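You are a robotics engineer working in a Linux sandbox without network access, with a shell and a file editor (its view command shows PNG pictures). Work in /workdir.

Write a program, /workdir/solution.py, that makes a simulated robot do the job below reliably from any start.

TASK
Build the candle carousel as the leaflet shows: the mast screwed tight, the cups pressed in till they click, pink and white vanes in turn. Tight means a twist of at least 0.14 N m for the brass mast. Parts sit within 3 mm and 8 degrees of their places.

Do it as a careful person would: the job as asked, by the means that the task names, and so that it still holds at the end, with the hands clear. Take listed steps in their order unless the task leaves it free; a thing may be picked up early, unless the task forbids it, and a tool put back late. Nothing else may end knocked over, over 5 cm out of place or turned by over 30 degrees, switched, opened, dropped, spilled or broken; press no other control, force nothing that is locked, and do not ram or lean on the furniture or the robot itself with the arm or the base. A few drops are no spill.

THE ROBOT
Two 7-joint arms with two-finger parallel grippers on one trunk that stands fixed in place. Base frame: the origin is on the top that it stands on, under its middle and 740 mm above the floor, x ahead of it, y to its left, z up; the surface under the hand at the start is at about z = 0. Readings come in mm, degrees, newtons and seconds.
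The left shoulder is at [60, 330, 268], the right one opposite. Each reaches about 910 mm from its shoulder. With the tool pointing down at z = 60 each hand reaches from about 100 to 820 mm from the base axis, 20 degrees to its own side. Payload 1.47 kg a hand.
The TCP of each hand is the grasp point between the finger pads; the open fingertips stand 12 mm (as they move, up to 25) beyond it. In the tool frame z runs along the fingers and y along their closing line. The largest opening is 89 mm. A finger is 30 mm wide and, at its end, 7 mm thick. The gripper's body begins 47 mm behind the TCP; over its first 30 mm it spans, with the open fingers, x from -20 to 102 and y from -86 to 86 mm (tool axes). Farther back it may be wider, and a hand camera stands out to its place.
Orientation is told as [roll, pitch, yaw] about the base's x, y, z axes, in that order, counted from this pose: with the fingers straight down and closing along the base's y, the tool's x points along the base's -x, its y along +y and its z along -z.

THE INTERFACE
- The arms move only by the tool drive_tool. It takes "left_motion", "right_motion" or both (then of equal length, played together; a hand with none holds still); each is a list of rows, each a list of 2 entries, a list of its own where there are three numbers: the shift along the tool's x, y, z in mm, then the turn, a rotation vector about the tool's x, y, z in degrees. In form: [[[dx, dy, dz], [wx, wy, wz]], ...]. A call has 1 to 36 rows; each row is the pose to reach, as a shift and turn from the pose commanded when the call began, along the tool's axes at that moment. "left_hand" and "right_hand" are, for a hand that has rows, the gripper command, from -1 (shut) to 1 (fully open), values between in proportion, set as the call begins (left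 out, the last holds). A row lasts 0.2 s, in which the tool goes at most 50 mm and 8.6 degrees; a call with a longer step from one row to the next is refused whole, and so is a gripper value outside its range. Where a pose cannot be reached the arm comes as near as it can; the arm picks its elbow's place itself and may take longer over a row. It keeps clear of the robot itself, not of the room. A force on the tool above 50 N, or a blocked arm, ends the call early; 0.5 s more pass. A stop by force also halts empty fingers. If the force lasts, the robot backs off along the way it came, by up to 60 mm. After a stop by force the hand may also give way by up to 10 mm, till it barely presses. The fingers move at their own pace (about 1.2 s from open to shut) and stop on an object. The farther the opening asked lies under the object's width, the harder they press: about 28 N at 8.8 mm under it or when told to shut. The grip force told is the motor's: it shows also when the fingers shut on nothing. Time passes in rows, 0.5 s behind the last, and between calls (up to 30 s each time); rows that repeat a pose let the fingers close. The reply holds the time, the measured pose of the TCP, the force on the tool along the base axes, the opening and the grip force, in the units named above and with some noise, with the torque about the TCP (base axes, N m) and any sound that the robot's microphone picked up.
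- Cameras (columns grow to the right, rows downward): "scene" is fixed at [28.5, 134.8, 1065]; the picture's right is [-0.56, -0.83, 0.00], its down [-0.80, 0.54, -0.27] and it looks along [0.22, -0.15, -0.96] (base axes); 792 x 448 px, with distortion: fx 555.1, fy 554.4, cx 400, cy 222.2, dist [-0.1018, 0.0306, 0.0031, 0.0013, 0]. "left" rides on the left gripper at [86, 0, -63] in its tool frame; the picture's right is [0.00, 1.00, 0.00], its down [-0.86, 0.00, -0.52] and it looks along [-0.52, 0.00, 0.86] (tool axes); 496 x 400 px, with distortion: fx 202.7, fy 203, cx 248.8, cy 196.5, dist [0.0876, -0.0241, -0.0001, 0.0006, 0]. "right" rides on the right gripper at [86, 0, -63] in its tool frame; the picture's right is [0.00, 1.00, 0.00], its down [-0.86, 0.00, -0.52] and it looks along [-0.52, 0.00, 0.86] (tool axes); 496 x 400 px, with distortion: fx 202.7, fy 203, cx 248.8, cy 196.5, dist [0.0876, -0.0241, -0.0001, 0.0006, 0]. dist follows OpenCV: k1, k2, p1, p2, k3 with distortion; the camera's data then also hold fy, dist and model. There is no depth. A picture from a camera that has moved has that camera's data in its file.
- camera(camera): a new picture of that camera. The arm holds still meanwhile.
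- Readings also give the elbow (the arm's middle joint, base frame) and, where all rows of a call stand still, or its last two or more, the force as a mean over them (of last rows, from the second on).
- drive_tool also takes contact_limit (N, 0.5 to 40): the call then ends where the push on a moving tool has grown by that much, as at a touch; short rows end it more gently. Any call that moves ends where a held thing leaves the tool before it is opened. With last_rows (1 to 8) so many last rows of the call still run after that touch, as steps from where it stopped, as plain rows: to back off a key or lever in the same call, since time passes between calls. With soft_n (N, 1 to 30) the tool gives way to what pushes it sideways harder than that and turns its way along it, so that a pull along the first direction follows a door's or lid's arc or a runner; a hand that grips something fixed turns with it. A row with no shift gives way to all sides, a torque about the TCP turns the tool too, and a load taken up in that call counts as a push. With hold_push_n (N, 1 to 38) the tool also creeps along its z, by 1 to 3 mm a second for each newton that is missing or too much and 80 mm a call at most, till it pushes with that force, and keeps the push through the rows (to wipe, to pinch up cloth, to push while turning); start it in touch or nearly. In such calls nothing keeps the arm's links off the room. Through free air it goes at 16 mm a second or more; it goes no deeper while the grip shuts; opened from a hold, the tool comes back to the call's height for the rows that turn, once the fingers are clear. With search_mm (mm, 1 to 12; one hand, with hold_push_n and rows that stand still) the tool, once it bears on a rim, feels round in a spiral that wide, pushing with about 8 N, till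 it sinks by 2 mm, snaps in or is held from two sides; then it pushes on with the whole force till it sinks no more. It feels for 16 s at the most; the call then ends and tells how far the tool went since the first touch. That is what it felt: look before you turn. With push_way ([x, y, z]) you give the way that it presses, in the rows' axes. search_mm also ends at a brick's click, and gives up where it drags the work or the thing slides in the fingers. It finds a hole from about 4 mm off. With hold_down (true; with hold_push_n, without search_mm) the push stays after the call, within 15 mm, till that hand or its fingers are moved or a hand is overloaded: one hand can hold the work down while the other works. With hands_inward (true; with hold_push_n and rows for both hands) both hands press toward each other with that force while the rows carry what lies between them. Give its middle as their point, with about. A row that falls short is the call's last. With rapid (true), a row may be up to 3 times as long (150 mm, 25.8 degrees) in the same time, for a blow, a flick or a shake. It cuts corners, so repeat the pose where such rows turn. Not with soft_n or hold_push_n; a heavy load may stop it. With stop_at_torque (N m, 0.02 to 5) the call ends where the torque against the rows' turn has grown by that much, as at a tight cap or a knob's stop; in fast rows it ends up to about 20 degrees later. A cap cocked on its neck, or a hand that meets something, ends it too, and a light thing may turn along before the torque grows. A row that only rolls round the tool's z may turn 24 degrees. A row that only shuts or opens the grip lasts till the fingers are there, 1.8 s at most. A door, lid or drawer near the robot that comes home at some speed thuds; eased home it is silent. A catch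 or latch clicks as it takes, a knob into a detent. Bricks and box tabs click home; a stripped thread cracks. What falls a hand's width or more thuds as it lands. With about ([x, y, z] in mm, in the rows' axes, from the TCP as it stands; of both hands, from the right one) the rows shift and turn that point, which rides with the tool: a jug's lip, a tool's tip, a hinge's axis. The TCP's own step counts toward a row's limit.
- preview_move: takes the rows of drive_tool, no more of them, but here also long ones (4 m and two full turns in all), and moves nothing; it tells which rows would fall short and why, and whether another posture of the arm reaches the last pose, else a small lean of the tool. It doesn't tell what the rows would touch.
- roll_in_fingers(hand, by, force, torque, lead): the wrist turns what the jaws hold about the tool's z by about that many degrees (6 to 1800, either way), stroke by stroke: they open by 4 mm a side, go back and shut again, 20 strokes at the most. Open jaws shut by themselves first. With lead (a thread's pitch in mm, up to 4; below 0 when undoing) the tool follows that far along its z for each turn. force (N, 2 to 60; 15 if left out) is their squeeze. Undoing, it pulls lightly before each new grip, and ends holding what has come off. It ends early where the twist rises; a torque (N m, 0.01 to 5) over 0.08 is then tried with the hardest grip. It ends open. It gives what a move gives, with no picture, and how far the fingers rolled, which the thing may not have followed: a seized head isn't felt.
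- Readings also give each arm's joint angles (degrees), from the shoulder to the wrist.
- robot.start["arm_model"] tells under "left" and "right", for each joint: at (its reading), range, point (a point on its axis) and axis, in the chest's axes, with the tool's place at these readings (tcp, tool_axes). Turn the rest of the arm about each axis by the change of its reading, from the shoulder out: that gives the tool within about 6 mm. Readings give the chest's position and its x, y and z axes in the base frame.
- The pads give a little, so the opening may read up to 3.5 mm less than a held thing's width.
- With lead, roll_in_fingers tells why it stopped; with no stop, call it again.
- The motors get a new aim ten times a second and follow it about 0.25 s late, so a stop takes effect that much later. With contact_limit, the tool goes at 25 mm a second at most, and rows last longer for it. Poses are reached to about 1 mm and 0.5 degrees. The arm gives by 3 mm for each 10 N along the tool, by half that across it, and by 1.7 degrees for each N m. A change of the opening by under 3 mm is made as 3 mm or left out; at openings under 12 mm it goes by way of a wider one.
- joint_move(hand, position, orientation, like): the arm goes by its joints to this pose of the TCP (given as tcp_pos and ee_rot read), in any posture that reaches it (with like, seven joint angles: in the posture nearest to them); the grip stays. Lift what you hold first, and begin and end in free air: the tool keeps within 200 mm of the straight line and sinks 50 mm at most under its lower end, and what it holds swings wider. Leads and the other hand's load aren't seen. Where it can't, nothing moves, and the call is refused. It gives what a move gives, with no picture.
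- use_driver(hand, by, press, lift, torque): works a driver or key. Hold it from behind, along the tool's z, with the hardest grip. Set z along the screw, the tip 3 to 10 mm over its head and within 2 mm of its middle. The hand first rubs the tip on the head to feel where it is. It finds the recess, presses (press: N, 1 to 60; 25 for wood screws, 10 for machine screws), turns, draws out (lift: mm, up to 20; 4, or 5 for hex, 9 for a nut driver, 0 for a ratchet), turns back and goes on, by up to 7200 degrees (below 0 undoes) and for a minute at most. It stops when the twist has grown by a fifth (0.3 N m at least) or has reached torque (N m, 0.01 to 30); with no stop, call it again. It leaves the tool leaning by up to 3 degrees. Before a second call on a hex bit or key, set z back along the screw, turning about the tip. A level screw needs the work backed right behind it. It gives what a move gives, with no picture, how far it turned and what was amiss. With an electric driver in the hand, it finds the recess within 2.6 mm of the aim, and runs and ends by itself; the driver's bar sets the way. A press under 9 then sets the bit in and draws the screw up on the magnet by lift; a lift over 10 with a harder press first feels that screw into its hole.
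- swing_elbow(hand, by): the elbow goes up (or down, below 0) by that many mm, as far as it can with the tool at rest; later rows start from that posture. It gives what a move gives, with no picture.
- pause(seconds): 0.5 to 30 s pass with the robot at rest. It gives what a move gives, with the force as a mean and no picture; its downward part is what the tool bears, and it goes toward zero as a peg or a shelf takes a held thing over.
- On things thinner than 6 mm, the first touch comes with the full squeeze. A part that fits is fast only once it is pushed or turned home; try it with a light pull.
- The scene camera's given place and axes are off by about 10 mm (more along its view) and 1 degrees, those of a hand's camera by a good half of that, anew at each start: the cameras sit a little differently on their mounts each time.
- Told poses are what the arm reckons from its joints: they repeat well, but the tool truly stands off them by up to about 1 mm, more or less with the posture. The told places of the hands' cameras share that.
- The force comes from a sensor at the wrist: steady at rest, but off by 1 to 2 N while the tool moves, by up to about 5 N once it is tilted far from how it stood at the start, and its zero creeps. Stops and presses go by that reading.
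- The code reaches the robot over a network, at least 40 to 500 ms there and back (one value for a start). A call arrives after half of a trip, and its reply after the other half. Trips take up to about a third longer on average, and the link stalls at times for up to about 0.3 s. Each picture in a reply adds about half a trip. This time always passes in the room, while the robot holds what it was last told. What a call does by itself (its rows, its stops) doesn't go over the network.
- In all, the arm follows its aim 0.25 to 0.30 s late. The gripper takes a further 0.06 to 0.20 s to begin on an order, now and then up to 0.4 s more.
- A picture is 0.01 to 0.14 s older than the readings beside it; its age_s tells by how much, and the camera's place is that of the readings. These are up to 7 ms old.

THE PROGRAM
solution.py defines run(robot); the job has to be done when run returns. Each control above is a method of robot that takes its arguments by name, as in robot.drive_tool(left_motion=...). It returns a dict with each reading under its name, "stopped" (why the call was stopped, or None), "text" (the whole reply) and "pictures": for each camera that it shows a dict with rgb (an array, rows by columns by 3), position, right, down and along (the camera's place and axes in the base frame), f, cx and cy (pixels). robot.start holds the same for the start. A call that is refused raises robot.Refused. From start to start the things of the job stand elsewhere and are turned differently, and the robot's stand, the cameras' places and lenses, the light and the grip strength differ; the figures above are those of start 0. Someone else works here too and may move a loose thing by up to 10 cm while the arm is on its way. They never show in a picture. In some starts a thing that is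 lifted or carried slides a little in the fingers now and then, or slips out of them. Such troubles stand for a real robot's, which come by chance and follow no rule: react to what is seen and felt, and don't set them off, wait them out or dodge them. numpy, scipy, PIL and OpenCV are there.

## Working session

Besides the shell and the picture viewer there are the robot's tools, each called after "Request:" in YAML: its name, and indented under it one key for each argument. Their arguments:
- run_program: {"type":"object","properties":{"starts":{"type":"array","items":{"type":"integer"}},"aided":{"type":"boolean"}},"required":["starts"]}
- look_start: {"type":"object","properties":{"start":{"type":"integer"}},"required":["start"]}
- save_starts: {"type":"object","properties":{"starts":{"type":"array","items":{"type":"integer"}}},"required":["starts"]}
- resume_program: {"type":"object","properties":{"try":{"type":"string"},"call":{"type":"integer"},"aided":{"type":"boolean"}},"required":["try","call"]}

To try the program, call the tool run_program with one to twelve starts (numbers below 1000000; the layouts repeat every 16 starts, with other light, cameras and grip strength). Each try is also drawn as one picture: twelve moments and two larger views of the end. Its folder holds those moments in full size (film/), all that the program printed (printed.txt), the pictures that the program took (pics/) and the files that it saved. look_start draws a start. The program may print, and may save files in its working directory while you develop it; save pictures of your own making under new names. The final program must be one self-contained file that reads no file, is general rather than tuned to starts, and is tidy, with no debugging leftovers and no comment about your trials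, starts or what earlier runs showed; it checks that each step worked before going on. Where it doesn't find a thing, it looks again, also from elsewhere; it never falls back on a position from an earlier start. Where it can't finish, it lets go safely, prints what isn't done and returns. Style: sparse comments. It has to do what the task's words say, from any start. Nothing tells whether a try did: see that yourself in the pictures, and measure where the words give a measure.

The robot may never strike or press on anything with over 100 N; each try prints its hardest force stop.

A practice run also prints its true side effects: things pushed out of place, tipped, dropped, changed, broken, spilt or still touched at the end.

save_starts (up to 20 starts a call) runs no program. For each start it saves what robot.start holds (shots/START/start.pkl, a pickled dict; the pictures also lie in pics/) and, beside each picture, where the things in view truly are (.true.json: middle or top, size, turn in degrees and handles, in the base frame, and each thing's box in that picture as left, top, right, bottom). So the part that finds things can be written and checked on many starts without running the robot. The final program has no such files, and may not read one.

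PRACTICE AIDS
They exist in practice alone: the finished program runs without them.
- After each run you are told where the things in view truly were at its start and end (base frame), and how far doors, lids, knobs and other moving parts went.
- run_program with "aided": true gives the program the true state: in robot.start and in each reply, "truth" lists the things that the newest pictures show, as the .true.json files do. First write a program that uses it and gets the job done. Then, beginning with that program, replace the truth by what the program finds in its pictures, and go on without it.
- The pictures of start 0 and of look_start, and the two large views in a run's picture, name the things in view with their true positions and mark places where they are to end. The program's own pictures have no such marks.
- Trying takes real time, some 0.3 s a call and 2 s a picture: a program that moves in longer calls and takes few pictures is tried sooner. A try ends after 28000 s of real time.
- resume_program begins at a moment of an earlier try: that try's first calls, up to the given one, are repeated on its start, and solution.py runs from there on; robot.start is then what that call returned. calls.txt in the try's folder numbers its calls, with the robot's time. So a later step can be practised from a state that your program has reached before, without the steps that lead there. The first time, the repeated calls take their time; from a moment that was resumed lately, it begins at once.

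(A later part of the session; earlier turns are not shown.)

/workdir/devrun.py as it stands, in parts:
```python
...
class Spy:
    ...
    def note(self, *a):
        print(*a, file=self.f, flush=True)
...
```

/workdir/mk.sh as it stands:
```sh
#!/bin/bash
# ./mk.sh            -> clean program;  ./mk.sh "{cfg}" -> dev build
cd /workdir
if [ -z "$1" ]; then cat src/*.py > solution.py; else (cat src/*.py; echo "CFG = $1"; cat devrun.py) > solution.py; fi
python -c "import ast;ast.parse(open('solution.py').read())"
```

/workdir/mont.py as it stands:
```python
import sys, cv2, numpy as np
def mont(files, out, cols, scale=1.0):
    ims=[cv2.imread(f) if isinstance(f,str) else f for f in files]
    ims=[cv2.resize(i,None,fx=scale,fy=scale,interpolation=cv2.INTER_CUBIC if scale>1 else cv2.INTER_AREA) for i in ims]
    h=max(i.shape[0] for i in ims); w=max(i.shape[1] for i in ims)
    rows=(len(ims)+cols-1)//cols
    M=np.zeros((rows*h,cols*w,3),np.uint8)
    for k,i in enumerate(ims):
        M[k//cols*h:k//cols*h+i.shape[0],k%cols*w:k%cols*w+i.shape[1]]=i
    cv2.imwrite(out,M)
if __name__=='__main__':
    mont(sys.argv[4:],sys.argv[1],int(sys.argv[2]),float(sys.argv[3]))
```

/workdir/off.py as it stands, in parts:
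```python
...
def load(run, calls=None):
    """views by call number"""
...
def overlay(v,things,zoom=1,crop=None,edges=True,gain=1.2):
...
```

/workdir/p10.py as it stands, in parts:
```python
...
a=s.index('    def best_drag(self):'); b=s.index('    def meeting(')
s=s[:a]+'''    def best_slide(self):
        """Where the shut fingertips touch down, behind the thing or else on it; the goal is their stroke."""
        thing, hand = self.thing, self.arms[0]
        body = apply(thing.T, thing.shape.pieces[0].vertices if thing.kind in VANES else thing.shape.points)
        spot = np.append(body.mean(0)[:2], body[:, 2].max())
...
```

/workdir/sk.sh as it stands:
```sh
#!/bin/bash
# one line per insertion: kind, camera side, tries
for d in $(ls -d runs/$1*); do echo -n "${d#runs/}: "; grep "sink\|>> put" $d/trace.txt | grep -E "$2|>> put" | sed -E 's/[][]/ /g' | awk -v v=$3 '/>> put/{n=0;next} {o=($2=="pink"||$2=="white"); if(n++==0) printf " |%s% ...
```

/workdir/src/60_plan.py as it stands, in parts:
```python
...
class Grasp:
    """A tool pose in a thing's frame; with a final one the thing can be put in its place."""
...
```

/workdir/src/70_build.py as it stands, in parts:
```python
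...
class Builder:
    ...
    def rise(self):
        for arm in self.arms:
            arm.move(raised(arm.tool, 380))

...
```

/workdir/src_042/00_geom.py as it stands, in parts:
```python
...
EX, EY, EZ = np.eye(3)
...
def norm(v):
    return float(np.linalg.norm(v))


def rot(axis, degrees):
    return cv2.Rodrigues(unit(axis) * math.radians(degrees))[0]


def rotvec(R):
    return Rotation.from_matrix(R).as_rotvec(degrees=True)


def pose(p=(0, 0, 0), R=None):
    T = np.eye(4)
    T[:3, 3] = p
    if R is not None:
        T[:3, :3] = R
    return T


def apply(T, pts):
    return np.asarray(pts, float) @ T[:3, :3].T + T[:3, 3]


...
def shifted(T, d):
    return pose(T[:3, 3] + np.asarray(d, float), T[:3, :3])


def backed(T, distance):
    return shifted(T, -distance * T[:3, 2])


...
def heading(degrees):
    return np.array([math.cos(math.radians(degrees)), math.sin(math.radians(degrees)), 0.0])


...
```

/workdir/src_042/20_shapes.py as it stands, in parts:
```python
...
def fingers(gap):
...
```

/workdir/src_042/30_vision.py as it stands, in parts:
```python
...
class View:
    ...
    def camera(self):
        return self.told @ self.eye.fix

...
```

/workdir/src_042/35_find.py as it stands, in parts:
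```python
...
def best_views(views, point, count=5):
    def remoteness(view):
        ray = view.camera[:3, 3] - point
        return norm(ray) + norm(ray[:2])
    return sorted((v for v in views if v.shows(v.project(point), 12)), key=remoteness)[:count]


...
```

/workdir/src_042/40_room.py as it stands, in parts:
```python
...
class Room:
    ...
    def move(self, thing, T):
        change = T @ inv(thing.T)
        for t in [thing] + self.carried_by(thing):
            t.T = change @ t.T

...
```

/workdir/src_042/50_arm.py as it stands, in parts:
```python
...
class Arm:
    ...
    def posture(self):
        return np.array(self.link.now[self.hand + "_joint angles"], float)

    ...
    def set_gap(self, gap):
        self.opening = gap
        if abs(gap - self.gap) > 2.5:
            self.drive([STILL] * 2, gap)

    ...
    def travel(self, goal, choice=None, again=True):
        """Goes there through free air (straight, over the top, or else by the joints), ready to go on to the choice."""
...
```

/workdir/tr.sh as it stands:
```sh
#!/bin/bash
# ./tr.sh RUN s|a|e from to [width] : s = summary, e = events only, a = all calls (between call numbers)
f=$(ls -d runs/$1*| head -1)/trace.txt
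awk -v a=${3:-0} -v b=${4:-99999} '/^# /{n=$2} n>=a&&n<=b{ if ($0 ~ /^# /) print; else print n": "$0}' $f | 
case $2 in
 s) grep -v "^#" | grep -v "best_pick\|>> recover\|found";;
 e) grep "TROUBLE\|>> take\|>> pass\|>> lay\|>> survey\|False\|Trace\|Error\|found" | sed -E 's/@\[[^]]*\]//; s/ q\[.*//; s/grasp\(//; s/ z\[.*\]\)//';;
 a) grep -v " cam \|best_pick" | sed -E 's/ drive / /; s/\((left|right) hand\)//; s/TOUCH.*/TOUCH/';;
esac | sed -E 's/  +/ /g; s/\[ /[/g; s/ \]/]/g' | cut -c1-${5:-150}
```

```bash
cd /workdir; ./tr.sh 045_start12 a 825 870 190 | grep -v "in_place" | head -60; echo; ./tr.sh 045_start14 e | grep TROUBLE; ./tr.sh 045_start15 e | grep TROUBLE; ./sk.sh 045 .
```

```text
# 825 L 2 left_ha=-0.63 t1469 [379.8 -17.1 239.2] [0 0 88] F [0.1 -0.9 0.3] g 15.8
# 826 L 6 t1471 [379.6 -17. 259.7] [0 0 88] F [0.6 -0.9 0.3] g 15.8
# 827 L 4 t1473 [379.8 -17.3 290.] [0 0 88] F [0.3 -0.6 0.3] g 15.8
# 828 L 2 left_ha=-0.32 t1474 [379.8 -17.4 289.9] [0 0 88] F [0.3 -0.5 0.2] g 30.0
# 829 L 2 t1475 [382.8 8.6 303.] [0 0 90] F [0.2 -0.7 0.4] g 30.0
# 831 L 10 t1478 [379. 8.4 302.6] [0 0 30] F [0.6 -0.7 0.1] g 30.0
832: track base@[380.4 -48.1 17.5] t0 y118 q0.90 True TRUE [-1.4 1.1 -0.5] t0 y-108
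832: track hub@[379.8 -46.8 191.7] t2 y88 q0.89 True TRUE [-0.8 -0.2 0.3] t2 y-33
832: ==== step at call 832 mount a pink vane cpu 177
# 833 R 2 right_h=1.0 t1486 [330. -650.3 420.3] [0 0 170] F [-0.8 0.3 0.] g 88.8
# 834 L 24 t1492 [331.6 650.1 420.4] [0 0 -170] F [0.2 -0.8 0.7] g 30.0
# 835 R joint 0 t1495 [403.4 -438.7 387.2] [0 0 175] F [-0.6 0.2 0.2] g 88.8
# 836 R joint 0 t1496 [351.6 -252.4 340.] [0 0 180] F [-0.8 0.3 0.4] g 88.8
# 837 R 7 t1499 [352.5 -251.9 129.5] [0 0 180] F [-0.9 -0.1 0.3] g 88.8
# 839 R 10 t1502 [344.5 -235.5 129.2] [0 0 -120] F [-0.8 0.3 0.3] g 88.8
840: track pink vane@[333.5 -250.7 24.2] t90 y25 q0.84 True TRUE [-0.5 -0.3 -0.2] t90 y25
840: >> take pink vane@[333.5 -250.7 24.2] t90 y25 q0.84 choice(11.4 right grasp(w2 z[-0.3 0.8 0.5] y[0. 0.5 -0.9]) tilt30 q[1 3 0 148 27 54 -51]) 
# 841 R 2 right_h=-0.68 t1510 [344.6 -235.5 129.1] [0 0 -120] F [-0.8 0.3 0.2] g 13.5
# 842 R 7 t1512 [362.8 -273.5 100.9] [-30 -6 -146] F [-1.1 0.4 0.1] g 13.5
843: track pink vane@[333.4 -250.6 24.2] t89 y25 q0.83 True TRUE [-0.4 -0.4 -0.2] t90 y25
# 844 R 4 contact=5 t1514 [352.6 -264.9 78.1] [-30 -6 -146] F [-0.9 0.2 0.1] g 13.5
# 845 R 2 contact=5 t1515 [352.2 -263.6 77.2] [-30 -6 -146] F [-0.7 0.1 0.] g 13.5
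# 846 R 2 contact=5 t1516 [351.2 -263.1 75.1] [-30 -6 -146] F [-0.8 0.1 0.1] g 13.5
# 847 R 8 contact=4 t1519 [340.9 -252. 49.1] [-30 -6 -146] F [-1. 0.2 0.2] g 13.5
# 848 R 3 right_h=-1.0 t1520 [341. -252. 49.1] [-30 -6 -146] F [-0.9 0. 0.2] g 2.0
# 849 R 7 t1522 [340.8 -251.7 74.2] [-30 -6 -146] F [-1.1 0.3 0.] g 2.0
# 850 R 4 t1524 [340.8 -251.9 119.4] [-30 -6 -146] F [-1.1 0.2 -0.1] g 2.0
851: grip [0.5 0.3 1.7] [-0. 0.1 0.] chg 1.8/0.0 q0.58 TRUE [-0.5 0.2 -2.1] t90 y25
851: >> pass_over right grasp(w12 z[-0. -0. -1.] y[0. 1. 0.])
# 852 R 15 t1528 [404.3 -70.9 471.] [-59 8 -145] F [-1.1 -0.1 -0.1] g 2.0
853: grip [0.8 -0.2 0.5] [-0. 0.1 -0.] chg 1.4/0.0 q0.70 TRUE [0.4 1. -1.] t59 y19
# 854 L 2 left_ha=-0.48 t1530 [331.5 650.3 420.9] [0 0 -170] F [0.5 -0.9 0.] g 23.1
# 855 L 27 t1536 [308.3 67. 509.] [-56 -21 12] F [-1.2 -0.1 0.1] g 23.1 left hand out of reach, approached as far as the arm can: ro
855: !! TROUBLE in pass_over the left arm fell short
855: >> recover
# 856 L 8 contact=8 t1538 [297. 90.6 525.4] [-56 -21 12] F [-1. -0.2 0.3] g 23.1
856: ==== step at call 856 mount a pink vane cpu 192
856: >> pass_over right grasp(w12 z[-0. -0. -1.] y[0. 1. 0.])
856: !! TROUBLE in pass_over the left arm finds no free way
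856: >> recover
856: ==== step at call 856 mount a pink vane cpu 193
856: >> pass_over right grasp(w12 z[-0. -0. -1.] y[0. 1. 0.])
856: !! TROUBLE in pass_over the left arm finds no free way
856: >> recover
856: >> lay_down right
856: !! TROUBLE in lay_down the left arm finds no free way
856: ==== step at call 856 mount a pink vane cpu 194
856: >> pass_over right grasp(w12 z[-0. -0. -1.] y[0. 1. 0.])
856: !! TROUBLE in pass_over the left arm finds no free way
856: >> recover
856: ==== step at call 856 mount a pink vane cpu 196
856: >> pass_over right grasp(w12 z[-0. -0. -1.] y[0. 1. 0.])
856: !! TROUBLE in pass_over the left arm finds no free way
856: >> recover
856: ==== step at call 856 mount a pink vane cpu 197
856: >> pass_over right grasp(w12 z[-0. -0. -1.] y[0. 1. 0.])
856: !! TROUBLE in pass_over the left arm finds no free way
856: >> recover
856: >> lay_down right
856: !! TROUBLE in lay_down the left arm finds no free way

148: !! TROUBLE in put the left arm fell short
150: !! TROUBLE in step the left arm finds no free way
742: !! TROUBLE in take the left arm fell short
902: !! TROUBLE in take the fingers met something beside the pink vane
979: !! TROUBLE in step the pink vane has to be taken afresh
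045_start12:  |mas(0,1)* |dec(-1,0)* |cup(0,1).* |cup(0,1)* |cup(0,-1).* |cup(0,-1)* |can(-1,0)* |can(1,-1)* |can(1,-1)* |can(0,-1).* |hub(-1,0).* |whi(-1,0)* |pin(-1,0)* |whi(-1,0).*
045_start13:  |mas(0,-1)* |dec(1,0)* |cup(0,-1)* |cup(0,-1)* |cup(1,-1)*
045_start14:  |mas(0,1)* |dec(1,0)* |cup(0,-1).* |cup(1,1)* |cup(1,-1)* |cup(1,0)* |can(1,-1)* |can(1,-1)* |can(0,1)* |can(0,1)* |hub(1,-1)* |whi(-1,0)* |pin(-1,0)* |whi(-1,0)* |pin(-1,0)* |whi(-1,0)* |pin(-1,0)*
045_start15:  |mas(1,0)* |dec(1,0)* |cup(1,0)* |cup(-1,0)* |cup(1,0)* |cup(1,0)* |can(1,1)* |can(1,1)* |can(1,1)* |can(1,1).* |hub(1,0)* |whi(-1,0)* |pin(-1,0)* |whi(-1,0)* |pin(-1,0)* |whi(-1,0)* |pin(-1,0)*
```

```bash
cd /workdir; cat > t69.py <<'E'
import pickle,sys,glob,numpy as np
np.set_printoptions(precision=0,suppress=True,linewidth=200)
for run in sorted(sum([glob.glob('/workdir/runs/'+r+'*') for r in sys.argv[1].split(',')],[])):
    L=pickle.load(open(run+'/log.pkl','rb'))
    for k,(n,kw,r) in enumerate(L['log'],L['first']+1):
        for key,v in r.items():
            if 'out of reach' in key:
                h=key.split()[0]; o='left' if h=='right' else 'right'
                print(run[14:],k,h,np.array(r[h+'_tcp_pos']),np.array(r[h+'_joint angles']),'other',np.array(r[o+'_tcp_pos']),np.array(r[o+'_joint angles']),'\n    ',str(v)[:330])
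E
python t69.py 039,042,045; cat src/10_kin.py; cat why.py t49.py
```

```text
042_start8 1155 left [217.  -2. 107.] [  79.   21.    2.  116.  -27.   85. -124.] other [ 332. -650.  420.] [-25. -10. -22.  95.  -4.  94. -37.] 
     row 1 (row 1: the arm would meet the other arm; short by 6.0 mm and 0.0 degrees)
042_start8 1156 left [216.  -2. 107.] [  79.   20.    2.  117.  -27.   85. -124.] other [ 332. -650.  420.] [-25. -10. -22.  95.  -4.  94. -37.] 
     row 1 (row 1: the arm would meet the other arm; short by 5.0 mm and 0.0 degrees)
042_start8 1158 left [216.  -2. 107.] [  79.   20.    2.  116.  -27.   85. -124.] other [ 332. -650.  420.] [-25. -10. -22.  95.  -4.  94. -37.] 
     row 1 (row 1: the arm would meet the other arm; short by 39.0 mm and 0.0 degrees)
045_start12 855 left [308.  67. 509.] [-43. -71.  21. 134.  84. 104. 175.] other [404. -71. 471.] [ 27.  -3. -19.  97.  55. 106. -25.] 
     row 25 (row 25: joint 7 at its end (1 is at the shoulder); short by 4.0 mm and 1.0 degrees)
045_start14 147 left [384. -80. 108.] [ 45.  72.  19.  27. -10. 127.  10.] other [ 330. -648.  420.] [-48.  -9.  -2.  95.  -0.  94. -40.] 
     row 3 (row 3: the arm is stretched; short by 11.0 mm and 0.0 degrees)
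045_start14 148 left [384. -80. 109.] [ 46.  73.  17.  25. -10. 128.  10.] other [ 330. -649.  420.] [-48.  -9.  -2.  95.  -0.  94. -40.] 
     row 1 (row 1: the arm is stretched; short by 10.0 mm and 0.0 degrees)
045_start14 149 left [384. -80. 110.] [ 47.  75.  17.  21. -10. 130.   9.] other [ 330. -648.  420.] [-48.  -9.  -2.  95.  -0.  94. -40.] 
     row 1 (row 1: the arm is stretched; short by 4.0 mm and 0.0 degrees)
045_start14 151 left [384. -80. 113.] [ 47.  72.  11.  26.  -5. 128.   8.] other [ 330. -649.  420.] [-48.  -9.  -2.  95.  -0.  94. -40.] 
     row 2 (row 2: the arm is stretched; short by 6.0 mm and 0.0 degrees)
045_start15 742 left [ 323. -295.  107.] [ 78.  34.  -9. 100. -45.  23.  -3.] other [ 332. -649.  420.] [-46.  -9.  -3.  95.  -0.  94. -39.] 
     row 1 (row 1: the arm would meet the other arm; short by 3.0 mm and 0.0 degrees)
045_start15 743 left [ 323. -294.  107.] [ 78.  34.  -9. 100. -45.  23.  -3.] other [ 332. -649.  420.] [-46.  -9.  -3.  95.  -0.  94. -39.] 
     row 1 (row 1: the arm would meet the other arm; short by 3.0 mm and 0.0 degrees)


# ---------------------------------------------------------------- arm kinematics

class Chain:
    """Kinematics of one arm; every method works on a batch of postures."""

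    def __init__(self, start, hand):
        model = start["arm_model"][hand]
        chest = pose(start["chest position"], np.array(start["chest axes"]).T)
        self.zero = np.array(model["at"], float)
        self.low, self.high = np.array(model["range"], float).T
        self.points = apply(chest, model["point"])
        self.axes = unit(np.array(model["axis"]) @ chest[:3, :3].T)
        self.tool = tcp_of(start, hand)
        self.shoulder = self.points[0]
        self.skew = np.array([np.cross(np.eye(3), a) for a in self.axes])

    def forward(self, q):
        """Tool poses, and the joints' places and axes."""
        turn = np.radians(np.atleast_2d(q) - self.zero)
        n = len(turn)
        R, t = np.tile(np.eye(3), (n, 1, 1)), np.zeros((n, 3))
        places, axes = np.empty((n, 7, 3)), np.empty((n, 7, 3))
        for i, (K, p) in enumerate(zip(self.skew, self.points)):
            places[:, i], axes[:, i] = R @ p + t, R @ self.axes[i]
            a = turn[:, i, None, None]
            R = R @ (np.eye(3) + np.sin(a) * K + (1 - np.cos(a)) * (K @ K))
            t = places[:, i] - R @ p
        T = np.tile(np.eye(4), (n, 1, 1))
        T[:, :3, :3], T[:, :3, 3] = R @ self.tool[:3, :3], R @ self.tool[:3, 3] + t
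        return T, places, axes

    def margin(self, q):
        return np.minimum(q - self.low, self.high - q).min(-1)

    def refine(self, goals, q, steps=40, relax=False):
        """Damped least squares; with relax the spare joint eases toward an upright elbow, off the limits."""
        q = np.array(q, float)
        upright = np.array([0, 0, 1.0, 0, 0.1, 0, 0])
        for step in range(steps + 1):
            T, places, axes = self.forward(q)
            spin = Rotation.from_matrix(goals[:, :3, :3] @ T[:, :3, :3].transpose(0, 2, 1))
            error = np.hstack([(goals[:, :3, 3] - T[:, :3, 3]) / 300, spin.as_rotvec()])
            if step == steps:
                return q, np.abs(error).max(1) < 0.003
            J = np.concatenate([np.cross(axes, T[:, None, :3, 3] - places) / 300, axes], 2)
            pinv = J @ np.linalg.inv(J.transpose(0, 2, 1) @ J + 1e-3 * np.eye(6))
            move = (pinv @ error[..., None])[..., 0]
            if relax and step < steps - 6:
                edge = np.maximum(self.low + 35 - q, 0) - np.maximum(q - self.high + 35, 0)
                wish = np.radians(1.5 * edge - 0.3 * upright * q)
                move += wish - (pinv @ (J.transpose(0, 2, 1) @ wish[..., None]))[..., 0]
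            move *= np.minimum(1, 0.5 / (np.abs(move).max(1, keepdims=True) + 1e-9))
            q = np.clip(q + np.degrees(move), self.low + 1, self.high - 1)

    def seeds(self, goal):
        wrist = goal[:3, 3] - 200 * goal[:3, 2]
        swing = np.clip(bearing(wrist - self.shoulder) * np.sign(self.axes[0][2]), -150, 150)
        plain = goal[2, 2] < -0.9 and norm(wrist - self.shoulder) > 260
        bends = [(0, 70)] if plain else [(0, 70), (80, 60), (-80, 60), (0, -30), (150, 40), (-150, 40)]
        return [[swing, -10, 0, 115, a, b, c] for a, b in bends for c in (-115, 0, 115)]

    def postures(self, goals):
        """For each goal, the postures that reach it, the easiest first."""
        if not goals:
            return []
        seeds = [self.seeds(g) for g in goals]
        owner = np.repeat(np.arange(len(goals)), [len(s) for s in seeds])
        q, ok = self.refine(np.array(goals)[owner], np.concatenate(seeds), relax=True)
        cost = self.strain(q)
        found = [[] for _ in goals]
        for i in np.argsort(cost):
            if ok[i] and all(np.abs(q[i] - other).max() > 20 for other in found[owner[i]]):
                found[owner[i]].append(q[i])
        return found

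    def strain(self, q):
        q = np.atleast_2d(q)
        near = np.maximum(30 - np.minimum(q - self.low, self.high - q), 0) * [1, 1, 1, 0.4, 1, 1, 1]
        straight = np.maximum(50 - q[:, 3], 0) + 0.5 * np.maximum(15 - np.abs(q[:, 5]), 0)
        flipped = np.maximum(np.abs(q[:, 4]) - 105, 0) + 0.5 * np.maximum(-q[:, 5], 0)
        return (near ** 2).sum(1) / 100 + straight ** 2 / 100 + flipped / 8 + (q[:, 2] / 45) ** 2 + (q[:, 4] / 100) ** 2

    def follow(self, q, path):
        """Postures along a list of poses, with the least joint motion; None where the arm cannot stay on it."""
        out = []
        for T in path:
            nxt, ok = self.refine(T[None], [q], steps=5)
            if not ok[0] or np.abs(nxt[0] - q).max() > 35:
                return None
            q = nxt[0]
            out.append(q)
        return np.array(out)
def why(self, goal, posture=None):
    q = self.chain.postures([goal])[0][0] if posture is None else posture
    start, solids = self.tool, self.obstacles()
    sl=lambda T,q:self.slack(solids,T,self.gap,q,self.held is not None)
    print('WHY', self.hand, start[:3,3], np.round(self.posture), '%.0f'%sl(start,self.posture), '->', goal[:3,3], np.round(q), '%.0f'%sl(goal,q))
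    for h in (340,400,470):
        up=self.way_out(solids,start,self.posture,h,3); down=self.way_out(solids,goal,q,h,3)
        print(' h',h,'up',up and np.round(up[1]),'down',down and np.round(down[1]))
_ot=Arm.travel
def _travel(s,g,p=None):
    try: return _ot(s,g,p)
    except Trouble:
        why(s,g,p); raise
if os.environ.get('WHY'): Arm.travel=_travel
exec(open('mock.py').read().split("if __name__")[0])
np.set_printoptions(precision=0)
run,key,k=sys.argv[1],sys.argv[2],int(sys.argv[3])
m,b=mocked('runs/'+run,int(key) if key!='end' else key); arm=b.arms[k]; arm.partner.parked=True
print(arm.posture, arm.tool[:3,3], arm.chain.low, arm.chain.high); solids=arm.obstacles()
def tell(T,q):
    pts,need=arm.cloud(round(arm.gap)); r=[]
    P=apply(T,pts); r.append(((arm.room.clearance([],P,20)-need).min(),'hand clutter'))
    c=arm.room.clearance([],arm.joints(q),88)-LINK_RADII; r.append((c.min(),'link%d clutter'%c.argmin()))
    for s in solids+[arm.column]:
        r.append((min((clearance([s],P,20)-need).min(),99),'hand',getattr(s,'kind',s.centre.round())))
        if s is not arm.column: c=clearance([s],arm.joints(q),88)-LINK_RADII; r.append((c.min(),'link%d'%c.argmin(),getattr(s,'kind',s.centre.round())))
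    return min(r,key=lambda x:x[0])
print(tell(arm.tool,arm.posture))
for h in (200,340,470):
    c=arm.climb(arm.tool,h); w=arm.trace(c,arm.posture); print(h,[x[:3,3] for x in c],w and (w[1][-1],min((tell(T,q) for T,q in zip(*w)),key=lambda x:x[0])), w and arm.passable(solids,*w,3,[0]))
q=arm.chain.postures([arm.berth])[0][0]; print('berth',q)
for h in (340,400,470,540):
    up=arm.way_out(solids,arm.tool,arm.posture,h,3); down=arm.way_out(solids,arm.berth,q,h,3)
    print(h,up and up[1],down and down[1], up and down and arm.detour(solids,up[1],down[1],3))
```

```bash
cd /workdir; python t49.py 045_start12 856 0; ./tr.sh 045_start14 a 135 175 170 | grep -v "in_place\|track"; ./tr.sh 045_start15 a 735 760 170 | grep -v "in_place\|track"
```

```text
[-43. -69.  16. 132.  80. 106. 175.] [297.  91. 525.] [-175. -116. -175.   -3. -175.  -95. -175.] [175. 118. 175. 181. 175. 178. 175.]
(np.float64(15.0), 'hand clutter')
200 [array([297.,  91., 525.]), array([297.,  91., 525.])] None None
340 [array([297.,  91., 525.]), array([297.,  91., 525.]), array([337.,  70., 525.])] None None
470 [array([297.,  91., 525.]), array([297.,  91., 525.]), array([337.,  70., 525.])] None None
berth [-50.  -9.  -0.  95.   0.  94. -40.]
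340 None [-50.  -9.  -0.  95.   0.  94. -40.] None
400 None [-50.  -9.  -0.  95.   0.  94. -40.] None
470 None [-50.  -5.  -0.  82.   0. 103. -40.] None
540 None [-50.   5.  -0.  56.   0. 119. -40.] None
135: grip [-0.1 -0.5 -0.3] [-0. -4.5 0.] chg 0.3/0.0 q0.46 TRUE [-0.5 0.5 0.4] t2 y-164
# 136 L 2 contact=5 t354 [363.9 -60.1 223.1] [0 -46 134] F [-0.2 -0.9 -0.6] g 57.6
# 137 L 2 contact=5 t355 [364.1 -60. 221.2] [0 -46 134] F [-0.3 -0.9 -0.2] g 57.6
# 138 L 2 contact=5 t356 [363.9 -60. 218.7] [0 -45 134] F [-0.3 -0.8 -0.3] g 57.6
# 139 L 2 contact=5 t357 [363.8 -59.7 216.7] [0 -46 134] F [-0.3 -0.8 -0.5] g 57.6
# 140 L 2 contact=5 t358 [363.7 -59.9 214.5] [0 -45 134] F [-0.3 -1.1 -0.1] g 57.6
# 141 L 26 contact=3 t364 [363.6 -60.2 178.8] [0 -45 134] F [0.2 -0.8 -0.2] g 57.6
# 142 L 17 contact=6 t368 [363.7 -60.1 100.7] [0 -45 134] F [1.1 -4. 1.] g 57.6
# 143 L 20 contact=3 t372 [363.8 -59.8 80.3] [0 -46 134] F [-0.3 -1.3 0.8] g 57.6 stopped in row 16 : TOUCH
# 144 L 6 hold_pu=3 t374 [363.9 -59.9 80.3] [0 -46 134] F [-0.8 -0.5 2.8] g 57.6
# 145 L 2 left_ha=0.52 t375 [362.9 -59.6 79.5] [0 -46 134] F [-0.4 -0.9 0.] g 67.6
# 146 L 6 t377 [373.3 -69.6 93.5] [0 -46 134] F [-0.3 -0.6 -0.1] g 67.6
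# 147 L 4 t378 [383.8 -79.9 107.9] [0 -46 134] F [-0.3 -0.9 -0.3] g 67.6 left hand out of reach, approached as far as the arm can: ro
# 148 L 2 t379 [384.1 -79.9 108.8] [0 -46 134] F [-0.1 -1. 0.] g 67.6 left hand out of reach, approached as far as the arm can: ro
148: !! TROUBLE in put the left arm fell short
148: >> recover
# 149 L 7 contact=8 t380 [384. -79.9 110.] [0 -46 134] F [-0.4 -0.6 0.] g 67.6 left hand out of reach, approached as far as the arm can: ro
149: ==== step at call 149 mount a cup cpu 31
# 150 R 2 right_h=1.0 t384 [329.4 -649.3 420.1] [0 0 170] F [0. 0.1 -0.3] g 88.7
150: !! TROUBLE in step the left arm finds no free way
150: >> recover
# 151 L 8 contact=8 t387 [384.2 -79.9 112.6] [0 -46 134] F [-0.4 -0.9 -0.1] g 67.6 left hand out of reach, approached as far as the arm can: ro
151: ==== step at call 151 mount a cup cpu 35
# 152 L 3 t390 [347.6 -54. 142.5] [0 -45 134] F [0. -0.9 -0.2] g 67.6
# 153 L 2 t392 [347.2 -55.3 171.] [0 -45 134] F [-0.1 -0.7 0.] g 67.6
# 154 L 6 t394 [309.2 -6.7 340.3] [0 -45 134] F [-0.1 -0.6 0.2] g 67.6
# 155 L joint 0 t396 [458.2 185.2 363.4] [8 -30 151] F [-0.1 -0.9 0.1] g 67.6
# 156 L joint 0 t398 [470.1 436. 390.4] [7 -13 171] F [-0.3 -0.9 0.3] g 67.6
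# 157 L joint 0 t400 [329.9 648.4 420.6] [0 0 -170] F [-0.3 -0.8 -0.1] g 67.6
# 158 R joint 0 t402 [489.2 -438. 394.9] [0 0 173] F [0.1 0.3 -0.2] g 88.7
# 159 R joint 0 t404 [491.6 -160.7 367.7] [0 0 177] F [0. 0.1 -0.5] g 88.7
# 160 R joint 0 t406 [324.4 74.8 339.4] [0 0 180] F [0.3 0.2 -1.] g 88.7
# 161 R 7 t408 [324.2 74.7 106.2] [0 0 180] F [-0.5 0. -0.2] g 88.7
# 163 R 10 t411 [316.5 59.7 106.] [0 0 120] F [-0.2 0.2 -0.4] g 88.7
164: >> take cup@[308.1 74.6 13.2] t0 y14 q0.77 choice(3.3 right grasp(w19.4 z[-0. -0. -1.] y[-1. -0.3 0.]) tilt0 q[58 19 0 128 0 34 119]) 
# 165 R 2 right_h=-0.32 t415 [316.5 59.8 105.9] [0 0 120] F [-0.2 0.3 -0.5] g 30.4
# 166 R 2 t416 [308.5 75.1 99.5] [0 0 119] F [0.2 -0.1 -0.5] g 30.4
# 168 R 4 contact=5 t418 [308. 74.1 74.] [0 0 119] F [-0.2 0.1 -0.4] g 30.4
# 169 R 2 contact=5 t419 [308. 74.6 71.3] [0 0 119] F [0. -0.3 -0.5] g 30.4
# 170 R 2 contact=5 t420 [308.3 74.5 69.8] [0 0 119] F [0. 0.1 -0.3] g 30.4
# 171 R 8 contact=4 t423 [308.1 75.1 39.3] [0 0 119] F [-0.1 -0.1 -0.1] g 30.4
# 172 R 3 right_h=-1.0 t424 [308.1 75.2 39.4] [0 0 119] F [-0.2 0. 0.1] g 19.2
# 173 R 7 t427 [307.6 74.9 64.5] [0 0 119] F [-0.3 0.2 -0.4] g 19.2
# 174 R 5 t428 [307.7 74.4 109.6] [0 0 119] F [-0.2 -0.2 -0.5] g 19.2
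175: grip [-0.5 0.2 0.5] [0. 0. 0.] chg 0.5/0.0 q0.72 TRUE [-0.1 0. -0.8] t1 y176
175: >> put right choice(2.2 right tilt0 q[34 8 0 141 0 31 -85])
# 735 L 2 t1424 [367.5 -267.4 169.9] [0 0 -90] F [0.1 0.7 -0.2] g 13.5
# 736 L 7 t1426 [316.5 -168.2 340.] [0 0 -90] F [0.4 0.6 0.3] g 13.5
# 737 L joint 0 t1427 [341.3 -182.5 324.1] [6 6 -137] F [0. 0.5 0.] g 13.5
# 738 L joint 0 t1429 [354.3 -205.6 319.5] [2 18 173] F [0.2 0.8 -0.1] g 13.5
# 739 L joint 0 t1431 [350.9 -237.4 324.9] [-17 21 118] F [-0.2 0.6 -0.2] g 13.5
# 740 L joint 0 t1433 [326.4 -274.9 339.9] [-35 6 65] F [0.2 1. 0.] g 13.5
# 741 L 7 t1435 [326.4 -274.4 118.8] [-35 6 66] F [0.8 0.7 -0.6] g 13.5
# 742 L 3 t1436 [322.9 -295.2 106.6] [-35 6 66] F [0.7 0.8 0.5] g 13.5 left hand out of reach, approached as far as the arm can: ro
742: !! TROUBLE in take the left arm fell short
742: >> recover
# 743 L 8 contact=8 t1437 [323. -293.9 106.9] [-35 6 66] F [0. 0.4 0.2] g 13.5 left hand out of reach, approached as far as the arm can: ro
743: ==== step at call 743 mount a pink vane cpu 142
# 744 R 2 right_h=1.0 t1446 [329.7 -650.2 420.2] [0 0 170] F [0.1 -0.1 -0.6] g 88.8
# 745 L 3 t1448 [322.9 -293.7 170.2] [-35 6 66] F [0.2 0.8 -0.1] g 13.5
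# 746 L 6 t1450 [316. -270.2 340.6] [-35 6 66] F [0.6 0.6 0.] g 13.5
# 747 L joint 0 t1453 [585.5 76.9 366.7] [-25 3 111] F [0. 0.9 0.2] g 13.5
# 748 L joint 0 t1455 [549.7 447. 392.2] [-13 1 153] F [0.2 1. -0.2] g 13.5
# 749 L joint 0 t1457 [450.8 575. 404.4] [-6 1 172] F [0.3 0.7 0.1] g 13.5
# 750 L joint 0 t1459 [329.9 649.9 420.8] [0 0 -170] F [0.7 1.1 -0.4] g 13.5
# 751 R joint 0 t1461 [377.4 -320.5 339.7] [0 0 180] F [0.2 -0.1 -0.7] g 88.8
# 752 R 7 t1464 [377.4 -320.8 124.5] [0 0 180] F [0.3 0. -0.7] g 88.8
# 754 R 10 t1466 [370.4 -306.9 124.7] [0 0 -120] F [0.3 0.2 -0.6] g 88.8
755: >> take pink vane@[360.9 -319.6 16.1] t84 y-104 q0.86 choice(13.4 left grasp(w12 z[0. 1. -0.] y[1. 0. 0.]) tilt10 q[68 59 -1 57 -10 66 57]) 
# 756 R 7 t1476 [370.8 -306.1 339.7] [0 0 -120] F [0.3 0.1 -0.7] g 88.8
# 757 R joint 0 t1477 [396.2 -471.9 386.4] [1 0 -156] F [0.2 0.3 -0.7] g 88.8
# 758 R joint 0 t1480 [330.5 -649.2 420.3] [0 0 170] F [0.3 0. -0.9] g 88.8
# 759 L 2 left_ha=-0.48 t1481 [330. 649.9 420.3] [0 0 -170] F [0.4 0.8 -0.2] g 22.8
# 760 L joint 0 t1484 [515.4 425.3 399.7] [-3 -2 -178] F [0.2 0.7 -0.3] g 22.8
```

```bash
cd /workdir; cat > t66.py <<'E'
exec(open('off.py').read())
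c=np.array([45,405,13.]); SS,V=load('045_start13',list(range(0,50))+list(range(280,420))); vs=best_views(list(V.values()),c,5)
print(len(vs),[v.camera[:3,3].round() for v in vs])
row=[overlay(v,[],3,(c,70)) for v in vs]
im=cv2.imread('runs/045_start13/pics/000_scene.png'); row.append(cv2.resize(im[248:448,60:260],(420,420),interpolation=cv2.INTER_CUBIC))
while len(row)<6: row.append(row[0]*0)
cv2.imwrite('v/a.png',np.vstack([np.hstack(row[:3]),np.hstack(row[3:])]))
E
python t66.py; ./tr.sh 045_start13 e | grep found | head -3 | cut -c1-200;  ./tr.sh 045_start13 s 270 330 | head
```

```text
5 [array([250., 418., 359.]), array([250., 328., 359.]), array([250., 489., 359.]), array([250., 279., 359.]), array([250., 538., 359.])]
64: found base:0.89 vane:0.72 cand:0.87 hub:0.91 mast:0.79 cup:0.61 cup:0.60 cup:0.59 cand:0.70 cand:0.67 cand:0.65 cand:0.61 pink:0.88 pink:0.81 pink
327: !! TROUBLE in step no cup is found where it can be taken
375: found base:0.85 mast:0.83 cup:0.83 cup:0.71 cup:0.78 deck:0.54 vane:0.66 cand:0.81 hub:0.88 cup:0.61 cand:0.69 cand:0.68 cand:0.67 cand:0.65 pink
272: grip [-0.3 -0. 0.4] [0. 0. -0.] chg 0.1/0.0 q0.51 
272: track base@[275.1 119.8 17.5] t0 y13 q0.81 True TRUE [-0.1 0.2 -0.5] t0 y58
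274: grip [-0.2 -0.3 0.7] [0. 0. -0.] chg 0.4/0.0 q0.53 
274: track base@[275. 119.9 17.5] t0 y13 q0.74 True TRUE [-0. 0.1 -0.5] t0 y58
280: sink cup aim [-0. -0.] at [0.1 -0.3 1.4] IN cam [0. -1.]
286: ==== step at call 286 mount a cup cpu 68
295: track cup@[228.4 532.5 13.5] t0 y-13 q0.77 True TRUE [-0.4 0.5 -0.5] t0 y-143
295: >> take cup@[228.4 532.5 13.5] t0 y-13 q0.77 choice(4.4 left grasp(w19.4 z[-0. -0. -1.] y[-0.7 -0.7 0.]) tilt0 q[-50 -15 0 170 0 25 -108]) 
299: track cup@[228.6 532.7 13.7] t0 y-13 q0.78 True TRUE [-0.6 0.3 -0.7] t0 y-143
307: grip [-0.3 -0.2 0.2] [-0. 0. -0.] chg 0.5/0.0 q0.59 TRUE [-0.3 0.5 -0.9] t0 y-135
```

View /workdir/v/a.png

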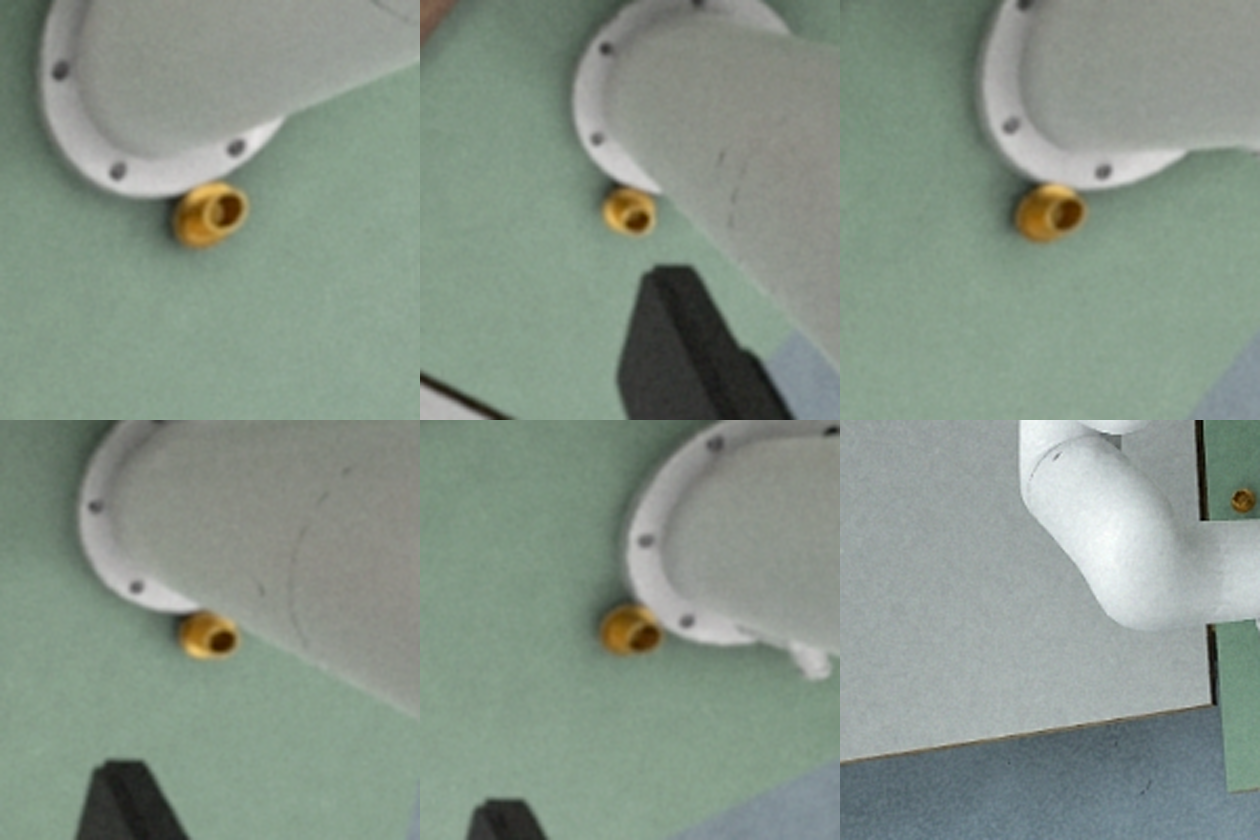

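```bash
cd /workdir; cat > e2.py <<'E'
b.rise(); arm=b.arms[0]; arm.set_gap(30)
S=arm.chain.shoulder*[1,1,0]
def grip_at(r,az,lean,side,h=18.5,aside=9):
    R=rot(EZ,az)@rot(EY,lean)
    g=Grasp(h*EZ, side*R[:,1], -R[:,2], 19.4, 0, True, -side*aside)
    return pose(S+r*heading(az))@g.T
for az in (101,20):
  for side,leans in ((1,(48,60,70)),(-1,(48,60,70))):
    T=grip_at(76,az,48,side)
    if T[2,0]<0: continue
    pre=shifted(backed(grip_at(130,az,55,side),40),40*EZ)
    try: arm.travel(pre)
    except Trouble as e: spy.note('RESULT no travel',az,side); continue
    spy.note('RESULT at',arm.posture)
    for lean in leans:
        Ts=[grip_at(r,az,lean,side) for r in (130,110,100,95,90,85,80,76,72,68,64)]
        rows=[inv(arm.tool)@T for T in Ts]
        r=spy.robot.preview_move(left_motion=[[T[:3,3].tolist(),rotvec(T[:3,:3]).tolist()] for T in rows])
        spy.note('RESULT',az,side,lean,r['text'][:420].replace('\n',' | '))
    arm.move(shifted(arm.tool,200*EZ+60*heading(az)))
E
./mk.sh "{'exp':'e2.py'}"
```

```text
(no output)
```

Request:
run_program:
  starts: [14]
  aided: true

```text
start 14: the program ran to its end; ended at 33 s after 22 calls; force stops 0; side effects: none; picture: runs/046_start14/film.png
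truly, at the start (base frame, mm): carousel base middle [360.0, -55.0, 17.0], turned -89.0 degrees; toadstool deck middle [436.0, 251.0, 28.0], turned -88.0 degrees; red chime candle middle [333.0, 271.0, 39.0], turned -88.0 degrees; red chime candle middle [334.0, 231.0, 39.0], turned -88.0 degrees; red chime candle middle [336.0, 191.0, 39.0], turned -88.0 degrees; red chime candle middle [337.0, 151.0, 39.0], turned -88.0 degrees; rotor hub middle [261.0, -210.0, 46.0], turned -157.0 degrees; pink vane middle [518.0, -369.0, 8.0], turned 101.0 degrees; white vane middle [202.0, -387.0, 16.0], turned -140.0 degrees; pink vane middle [396.0, -266.0, 24.0], turned 50.0 degrees; white vane middle [357.0, -238.0, 31.0], turned -101.0 degrees; pink vane middle [345.0, -371.0, 24.0], turned -78.0 degrees; white vane middle [409.0, -471.0, 15.0], turned -177.0 degrees; brass mast middle [444.0, 164.0, 92.0], turned -88.0 degrees; brass candle cup middle [136.0, 143.0, 13.0], turned 109.0 degrees; brass candle cup middle [308.0, 74.0, 13.0], turned 176.0 degrees
truly, at the end (base frame, mm): carousel base middle [360.0, -55.0, 17.0], turned -89.0 degrees; toadstool deck middle [436.0, 251.0, 28.0], turned -88.0 degrees; red chime candle middle [333.0, 271.0, 39.0], turned -88.0 degrees; red chime candle middle [334.0, 231.0, 39.0], turned -88.0 degrees; red chime candle middle [336.0, 191.0, 39.0], turned -88.0 degrees; red chime candle middle [337.0, 151.0, 39.0], turned -88.0 degrees; rotor hub middle [261.0, -210.0, 46.0], turned -157.0 degrees; pink vane middle [518.0, -369.0, 8.0], turned 101.0 degrees; white vane middle [202.0, -387.0, 16.0], turned -140.0 degrees; pink vane middle [396.0, -266.0, 24.0], turned 50.0 degrees; white vane middle [357.0, -238.0, 31.0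], turned -101.0 degrees; pink vane middle [345.0, -371.0, 24.0], turned -78.0 degrees; white vane middle [409.0, -471.0, 15.0], turned -177.0 degrees; brass mast middle [444.0, 164.0, 92.0], turned -88.0 degrees; brass candle cup middle [136.0, 143.0, 13.0], turned 109.0 degrees; brass candle cup middle [308.0, 74.0, 13.0], turned 176.0 degrees
calls 16 pics 0 cpu 2 left 19
```

```bash
cd /workdir; grep "RESULT\|Error\|Trace" runs/046*/trace.txt | cut -c1-460
```

```text
RESULT at [  -4.4  -85.1  -90.8  134.8  -40.4  118.4 -118. ]
RESULT 101 1 48 left hand would fall short: row 7, 8, 9, 10, 11 (row 7: the arm would meet the robot's body; short by 6.0 mm and 0.0 degrees; no clear posture reaches the last pose from here)
RESULT 101 1 60 left hand would fall short: row 8, 9, 10, 11 (row 8: the arm would meet the robot's body; short by 6.0 mm and 0.0 degrees; no clear posture reaches the last pose from here)
RESULT 101 1 70 left hand would fall short: row 9, 10, 11 (row 9: the arm would meet the robot's body; short by 6.0 mm and 0.0 degrees; no clear posture reaches the last pose from here)
RESULT at [-116.4  -83.    91.   135.1   39.9  117.   119.4]
RESULT 20 1 48 left hand would fall short: row 4, 5, 6, 7, 8, 9, 10, 11 (row 4: the arm would meet the robot's body; short by 3.0 mm and 0.0 degrees; no clear posture reaches the last pose from here)
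RESULT 20 1 60 left hand would fall short: row 5, 6, 7, 8, 9, 10, 11 (row 5: the arm would meet the robot's body; short by 4.0 mm and 0.0 degrees; no clear posture reaches the last pose from here)
RESULT 20 1 70 left hand would fall short: row 6, 7, 8, 9, 10, 11 (row 6: the arm would meet the robot's body; short by 5.0 mm and 0.0 degrees; no clear posture reaches the last pose from here)
```

```bash
cd /workdir; cat > e2.py <<'E'
import re
b.rise(); arm=b.arms[0]; arm.set_gap(26)
S=arm.chain.shoulder*[1,1,0]
def grip_at(r,az,lean,side=1,h=18.5,aside=9):
    R=rot(EZ,az)@rot(EY,lean)
    g=Grasp(h*EZ, side*R[:,1], -R[:,2], 19.4, 0, True, -side*aside)
    return pose(S+r*heading(az))@g.T
def ask(Ts):
    rows=[inv(arm.tool)@T for T in Ts]
    r=spy.robot.preview_move(left_motion=[[T[:3,3].tolist(),rotvec(T[:3,:3]).tolist()] for T in rows])
    m=re.search(r'\(row (\d+): ([^;]*)',r['text']); return (int(m.group(1))-1,m.group(2)) if m else (None,'')
for az in (15,35,55,75,90,101,120,140):
    pre=shifted(backed(grip_at(130,az,60),40),40*EZ)
    try: arm.travel(pre)
    except Trouble as e: spy.note('RESULT no travel',az); continue
    out=[]
    for lean,up in ((48,0),(65,0),(65,25),(65,70)):
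        rs=[130]+list(range(104,58,-2)); Ts=[shifted(grip_at(r,az,lean),up*EZ) for r in rs]
        k,why=ask(Ts)
        P=apply(Ts[k-1 if k else -1],fingers(26)[0].points)-S
        out.append('lean%d up%d ok r=%s (finger %.0f) %s'%(lean,up,rs[k-1] if k else None,np.linalg.norm(P[:,:2],axis=1).min(),why[-12:]))
    spy.note('RESULT',az,arm.posture.round(),' | '.join(out))
    arm.move(shifted(arm.tool,150*EZ+60*heading(az)))
E
./mk.sh "{'exp':'e2.py'}"
```

```text
(no output)
```

Request:
run_program:
  starts: [11]
  aided: true

```text
start 11: the program ran to its end; ended at 70 s after 66 calls; force stops 0; side effects: none; picture: runs/047_start11/film.png
truly, at the start (base frame, mm): carousel base middle [331.0, -81.0, 17.0], turned -94.0 degrees; toadstool deck middle [453.0, 181.0, 28.0], turned -86.0 degrees; red chime candle middle [350.0, 197.0, 39.0], turned -86.0 degrees; red chime candle middle [352.0, 157.0, 39.0], turned -86.0 degrees; red chime candle middle [355.0, 117.0, 39.0], turned -86.0 degrees; red chime candle middle [357.0, 77.0, 39.0], turned -86.0 degrees; rotor hub middle [292.0, -313.0, 46.0], turned 74.0 degrees; pink vane middle [514.0, -350.0, 17.0], turned -177.0 degrees; white vane middle [485.0, -135.0, 8.0], turned 17.0 degrees; pink vane middle [424.0, -337.0, 31.0], turned -90.0 degrees; white vane middle [496.0, -240.0, 15.0], turned 167.0 degrees; pink vane middle [302.0, -410.0, 16.0], turned -98.0 degrees; white vane middle [208.0, -292.0, 8.0], turned 60.0 degrees; brass mast middle [464.0, 94.0, 92.0], turned -86.0 degrees; brass candle cup middle [203.0, 168.0, 13.0], turned 102.0 degrees; brass candle cup middle [204.0, 74.0, 13.0], turned 79.0 degrees
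truly, at the end (base frame, mm): carousel base middle [331.0, -81.0, 17.0], turned -94.0 degrees; toadstool deck middle [453.0, 181.0, 28.0], turned -86.0 degrees; red chime candle middle [350.0, 197.0, 39.0], turned -86.0 degrees; red chime candle middle [352.0, 157.0, 39.0], turned -86.0 degrees; red chime candle middle [355.0, 117.0, 39.0], turned -86.0 degrees; red chime candle middle [357.0, 77.0, 39.0], turned -86.0 degrees; rotor hub middle [292.0, -313.0, 46.0], turned 74.0 degrees; pink vane middle [514.0, -350.0, 17.0], turned -177.0 degrees; white vane middle [485.0, -135.0, 8.0], turned 17.0 degrees; pink vane middle [424.0, -337.0, 31.0], turned -90.0 degrees; white vane middle [496.0, -240.0, 15.0], turned 167.0 degrees; pink vane middle [302.0, -410.0, 16.0], turned -98.0 degrees; white vane middle [208.0, -292.0, 8.0], turned 60.0 degrees; brass mast middle [464.0, 94.0, 92.0], turned -86.0 degrees; brass candle cup middle [203.0, 168.0, 13.0], turned 102.0 degrees; brass candle cup middle [204.0, 74.0, 13.0], turned 79.0 degrees
calls 34 pics 0 cpu 3 left 19
```

```bash
cd /workdir; grep "RESULT\|Error\|Trace" runs/047*/trace.txt | cut -c1-300 | sed "s/robot's body/B/g"
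```

```text
RESULT 15 [-115.  -85.   94.  131.   39.  120.  118.] lean48 up0 ok r=98 (finger 83) B | lean65 up0 ok r=92 (finger 83) B | lean65 up25 ok r=92 (finger 83) B | lean65 up70 ok r=80 (finger 71) B
RESULT 35 [-135.  -84.   94.  131.   39.  119.  119.] lean48 up0 ok r=96 (finger 81) B | lean65 up0 ok r=90 (finger 81) B | lean65 up25 ok r=90 (finger 81) B | lean65 up70 ok r=80 (finger 71) B
RESULT 55 [  45.  -86.  -94.  131.  -39.  120. -118.] lean48 up0 ok r=90 (finger 75) B | lean65 up0 ok r=86 (finger 77) B | lean65 up25 ok r=86 (finger 77) B | lean65 up70 ok r=78 (finger 69) B
RESULT 75 [  25.  -86.  -94.  131.  -39.  120. -117.] lean48 up0 ok r=86 (finger 71) B | lean65 up0 ok r=80 (finger 71) B | lean65 up25 ok r=80 (finger 71) B | lean65 up70 ok r=76 (finger 67) B
RESULT 90 [   9.  -87.  -94.  131.  -40.  121. -117.] lean48 up0 ok r=82 (finger 67) B | lean65 up0 ok r=76 (finger 67) B | lean65 up25 ok r=76 (finger 67) B | lean65 up70 ok r=74 (finger 65) B
RESULT 101 [  -2.  -88.  -94.  131.  -40.  122. -116.] lean48 up0 ok r=84 (finger 69) B | lean65 up0 ok r=78 (finger 69) B | lean65 up25 ok r=78 (finger 69) B | lean65 up70 ok r=72 (finger 63) B
RESULT 120 [ -20.  -90.  -93.  130.  -40.  122. -115.] lean48 up0 ok r=92 (finger 77) B | lean65 up0 ok r=88 (finger 79) B | lean65 up25 ok r=88 (finger 79) B | lean65 up70 ok r=80 (finger 71) B
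RESULT 140 [ -41.  -91.  -93.  130.  -40.  123. -114.] lean48 up0 ok r=100 (finger 85) B | lean65 up0 ok r=94 (finger 85) B | lean65 up25 ok r=94 (finger 85) B | lean65 up70 ok r=86 (finger 77) B
```

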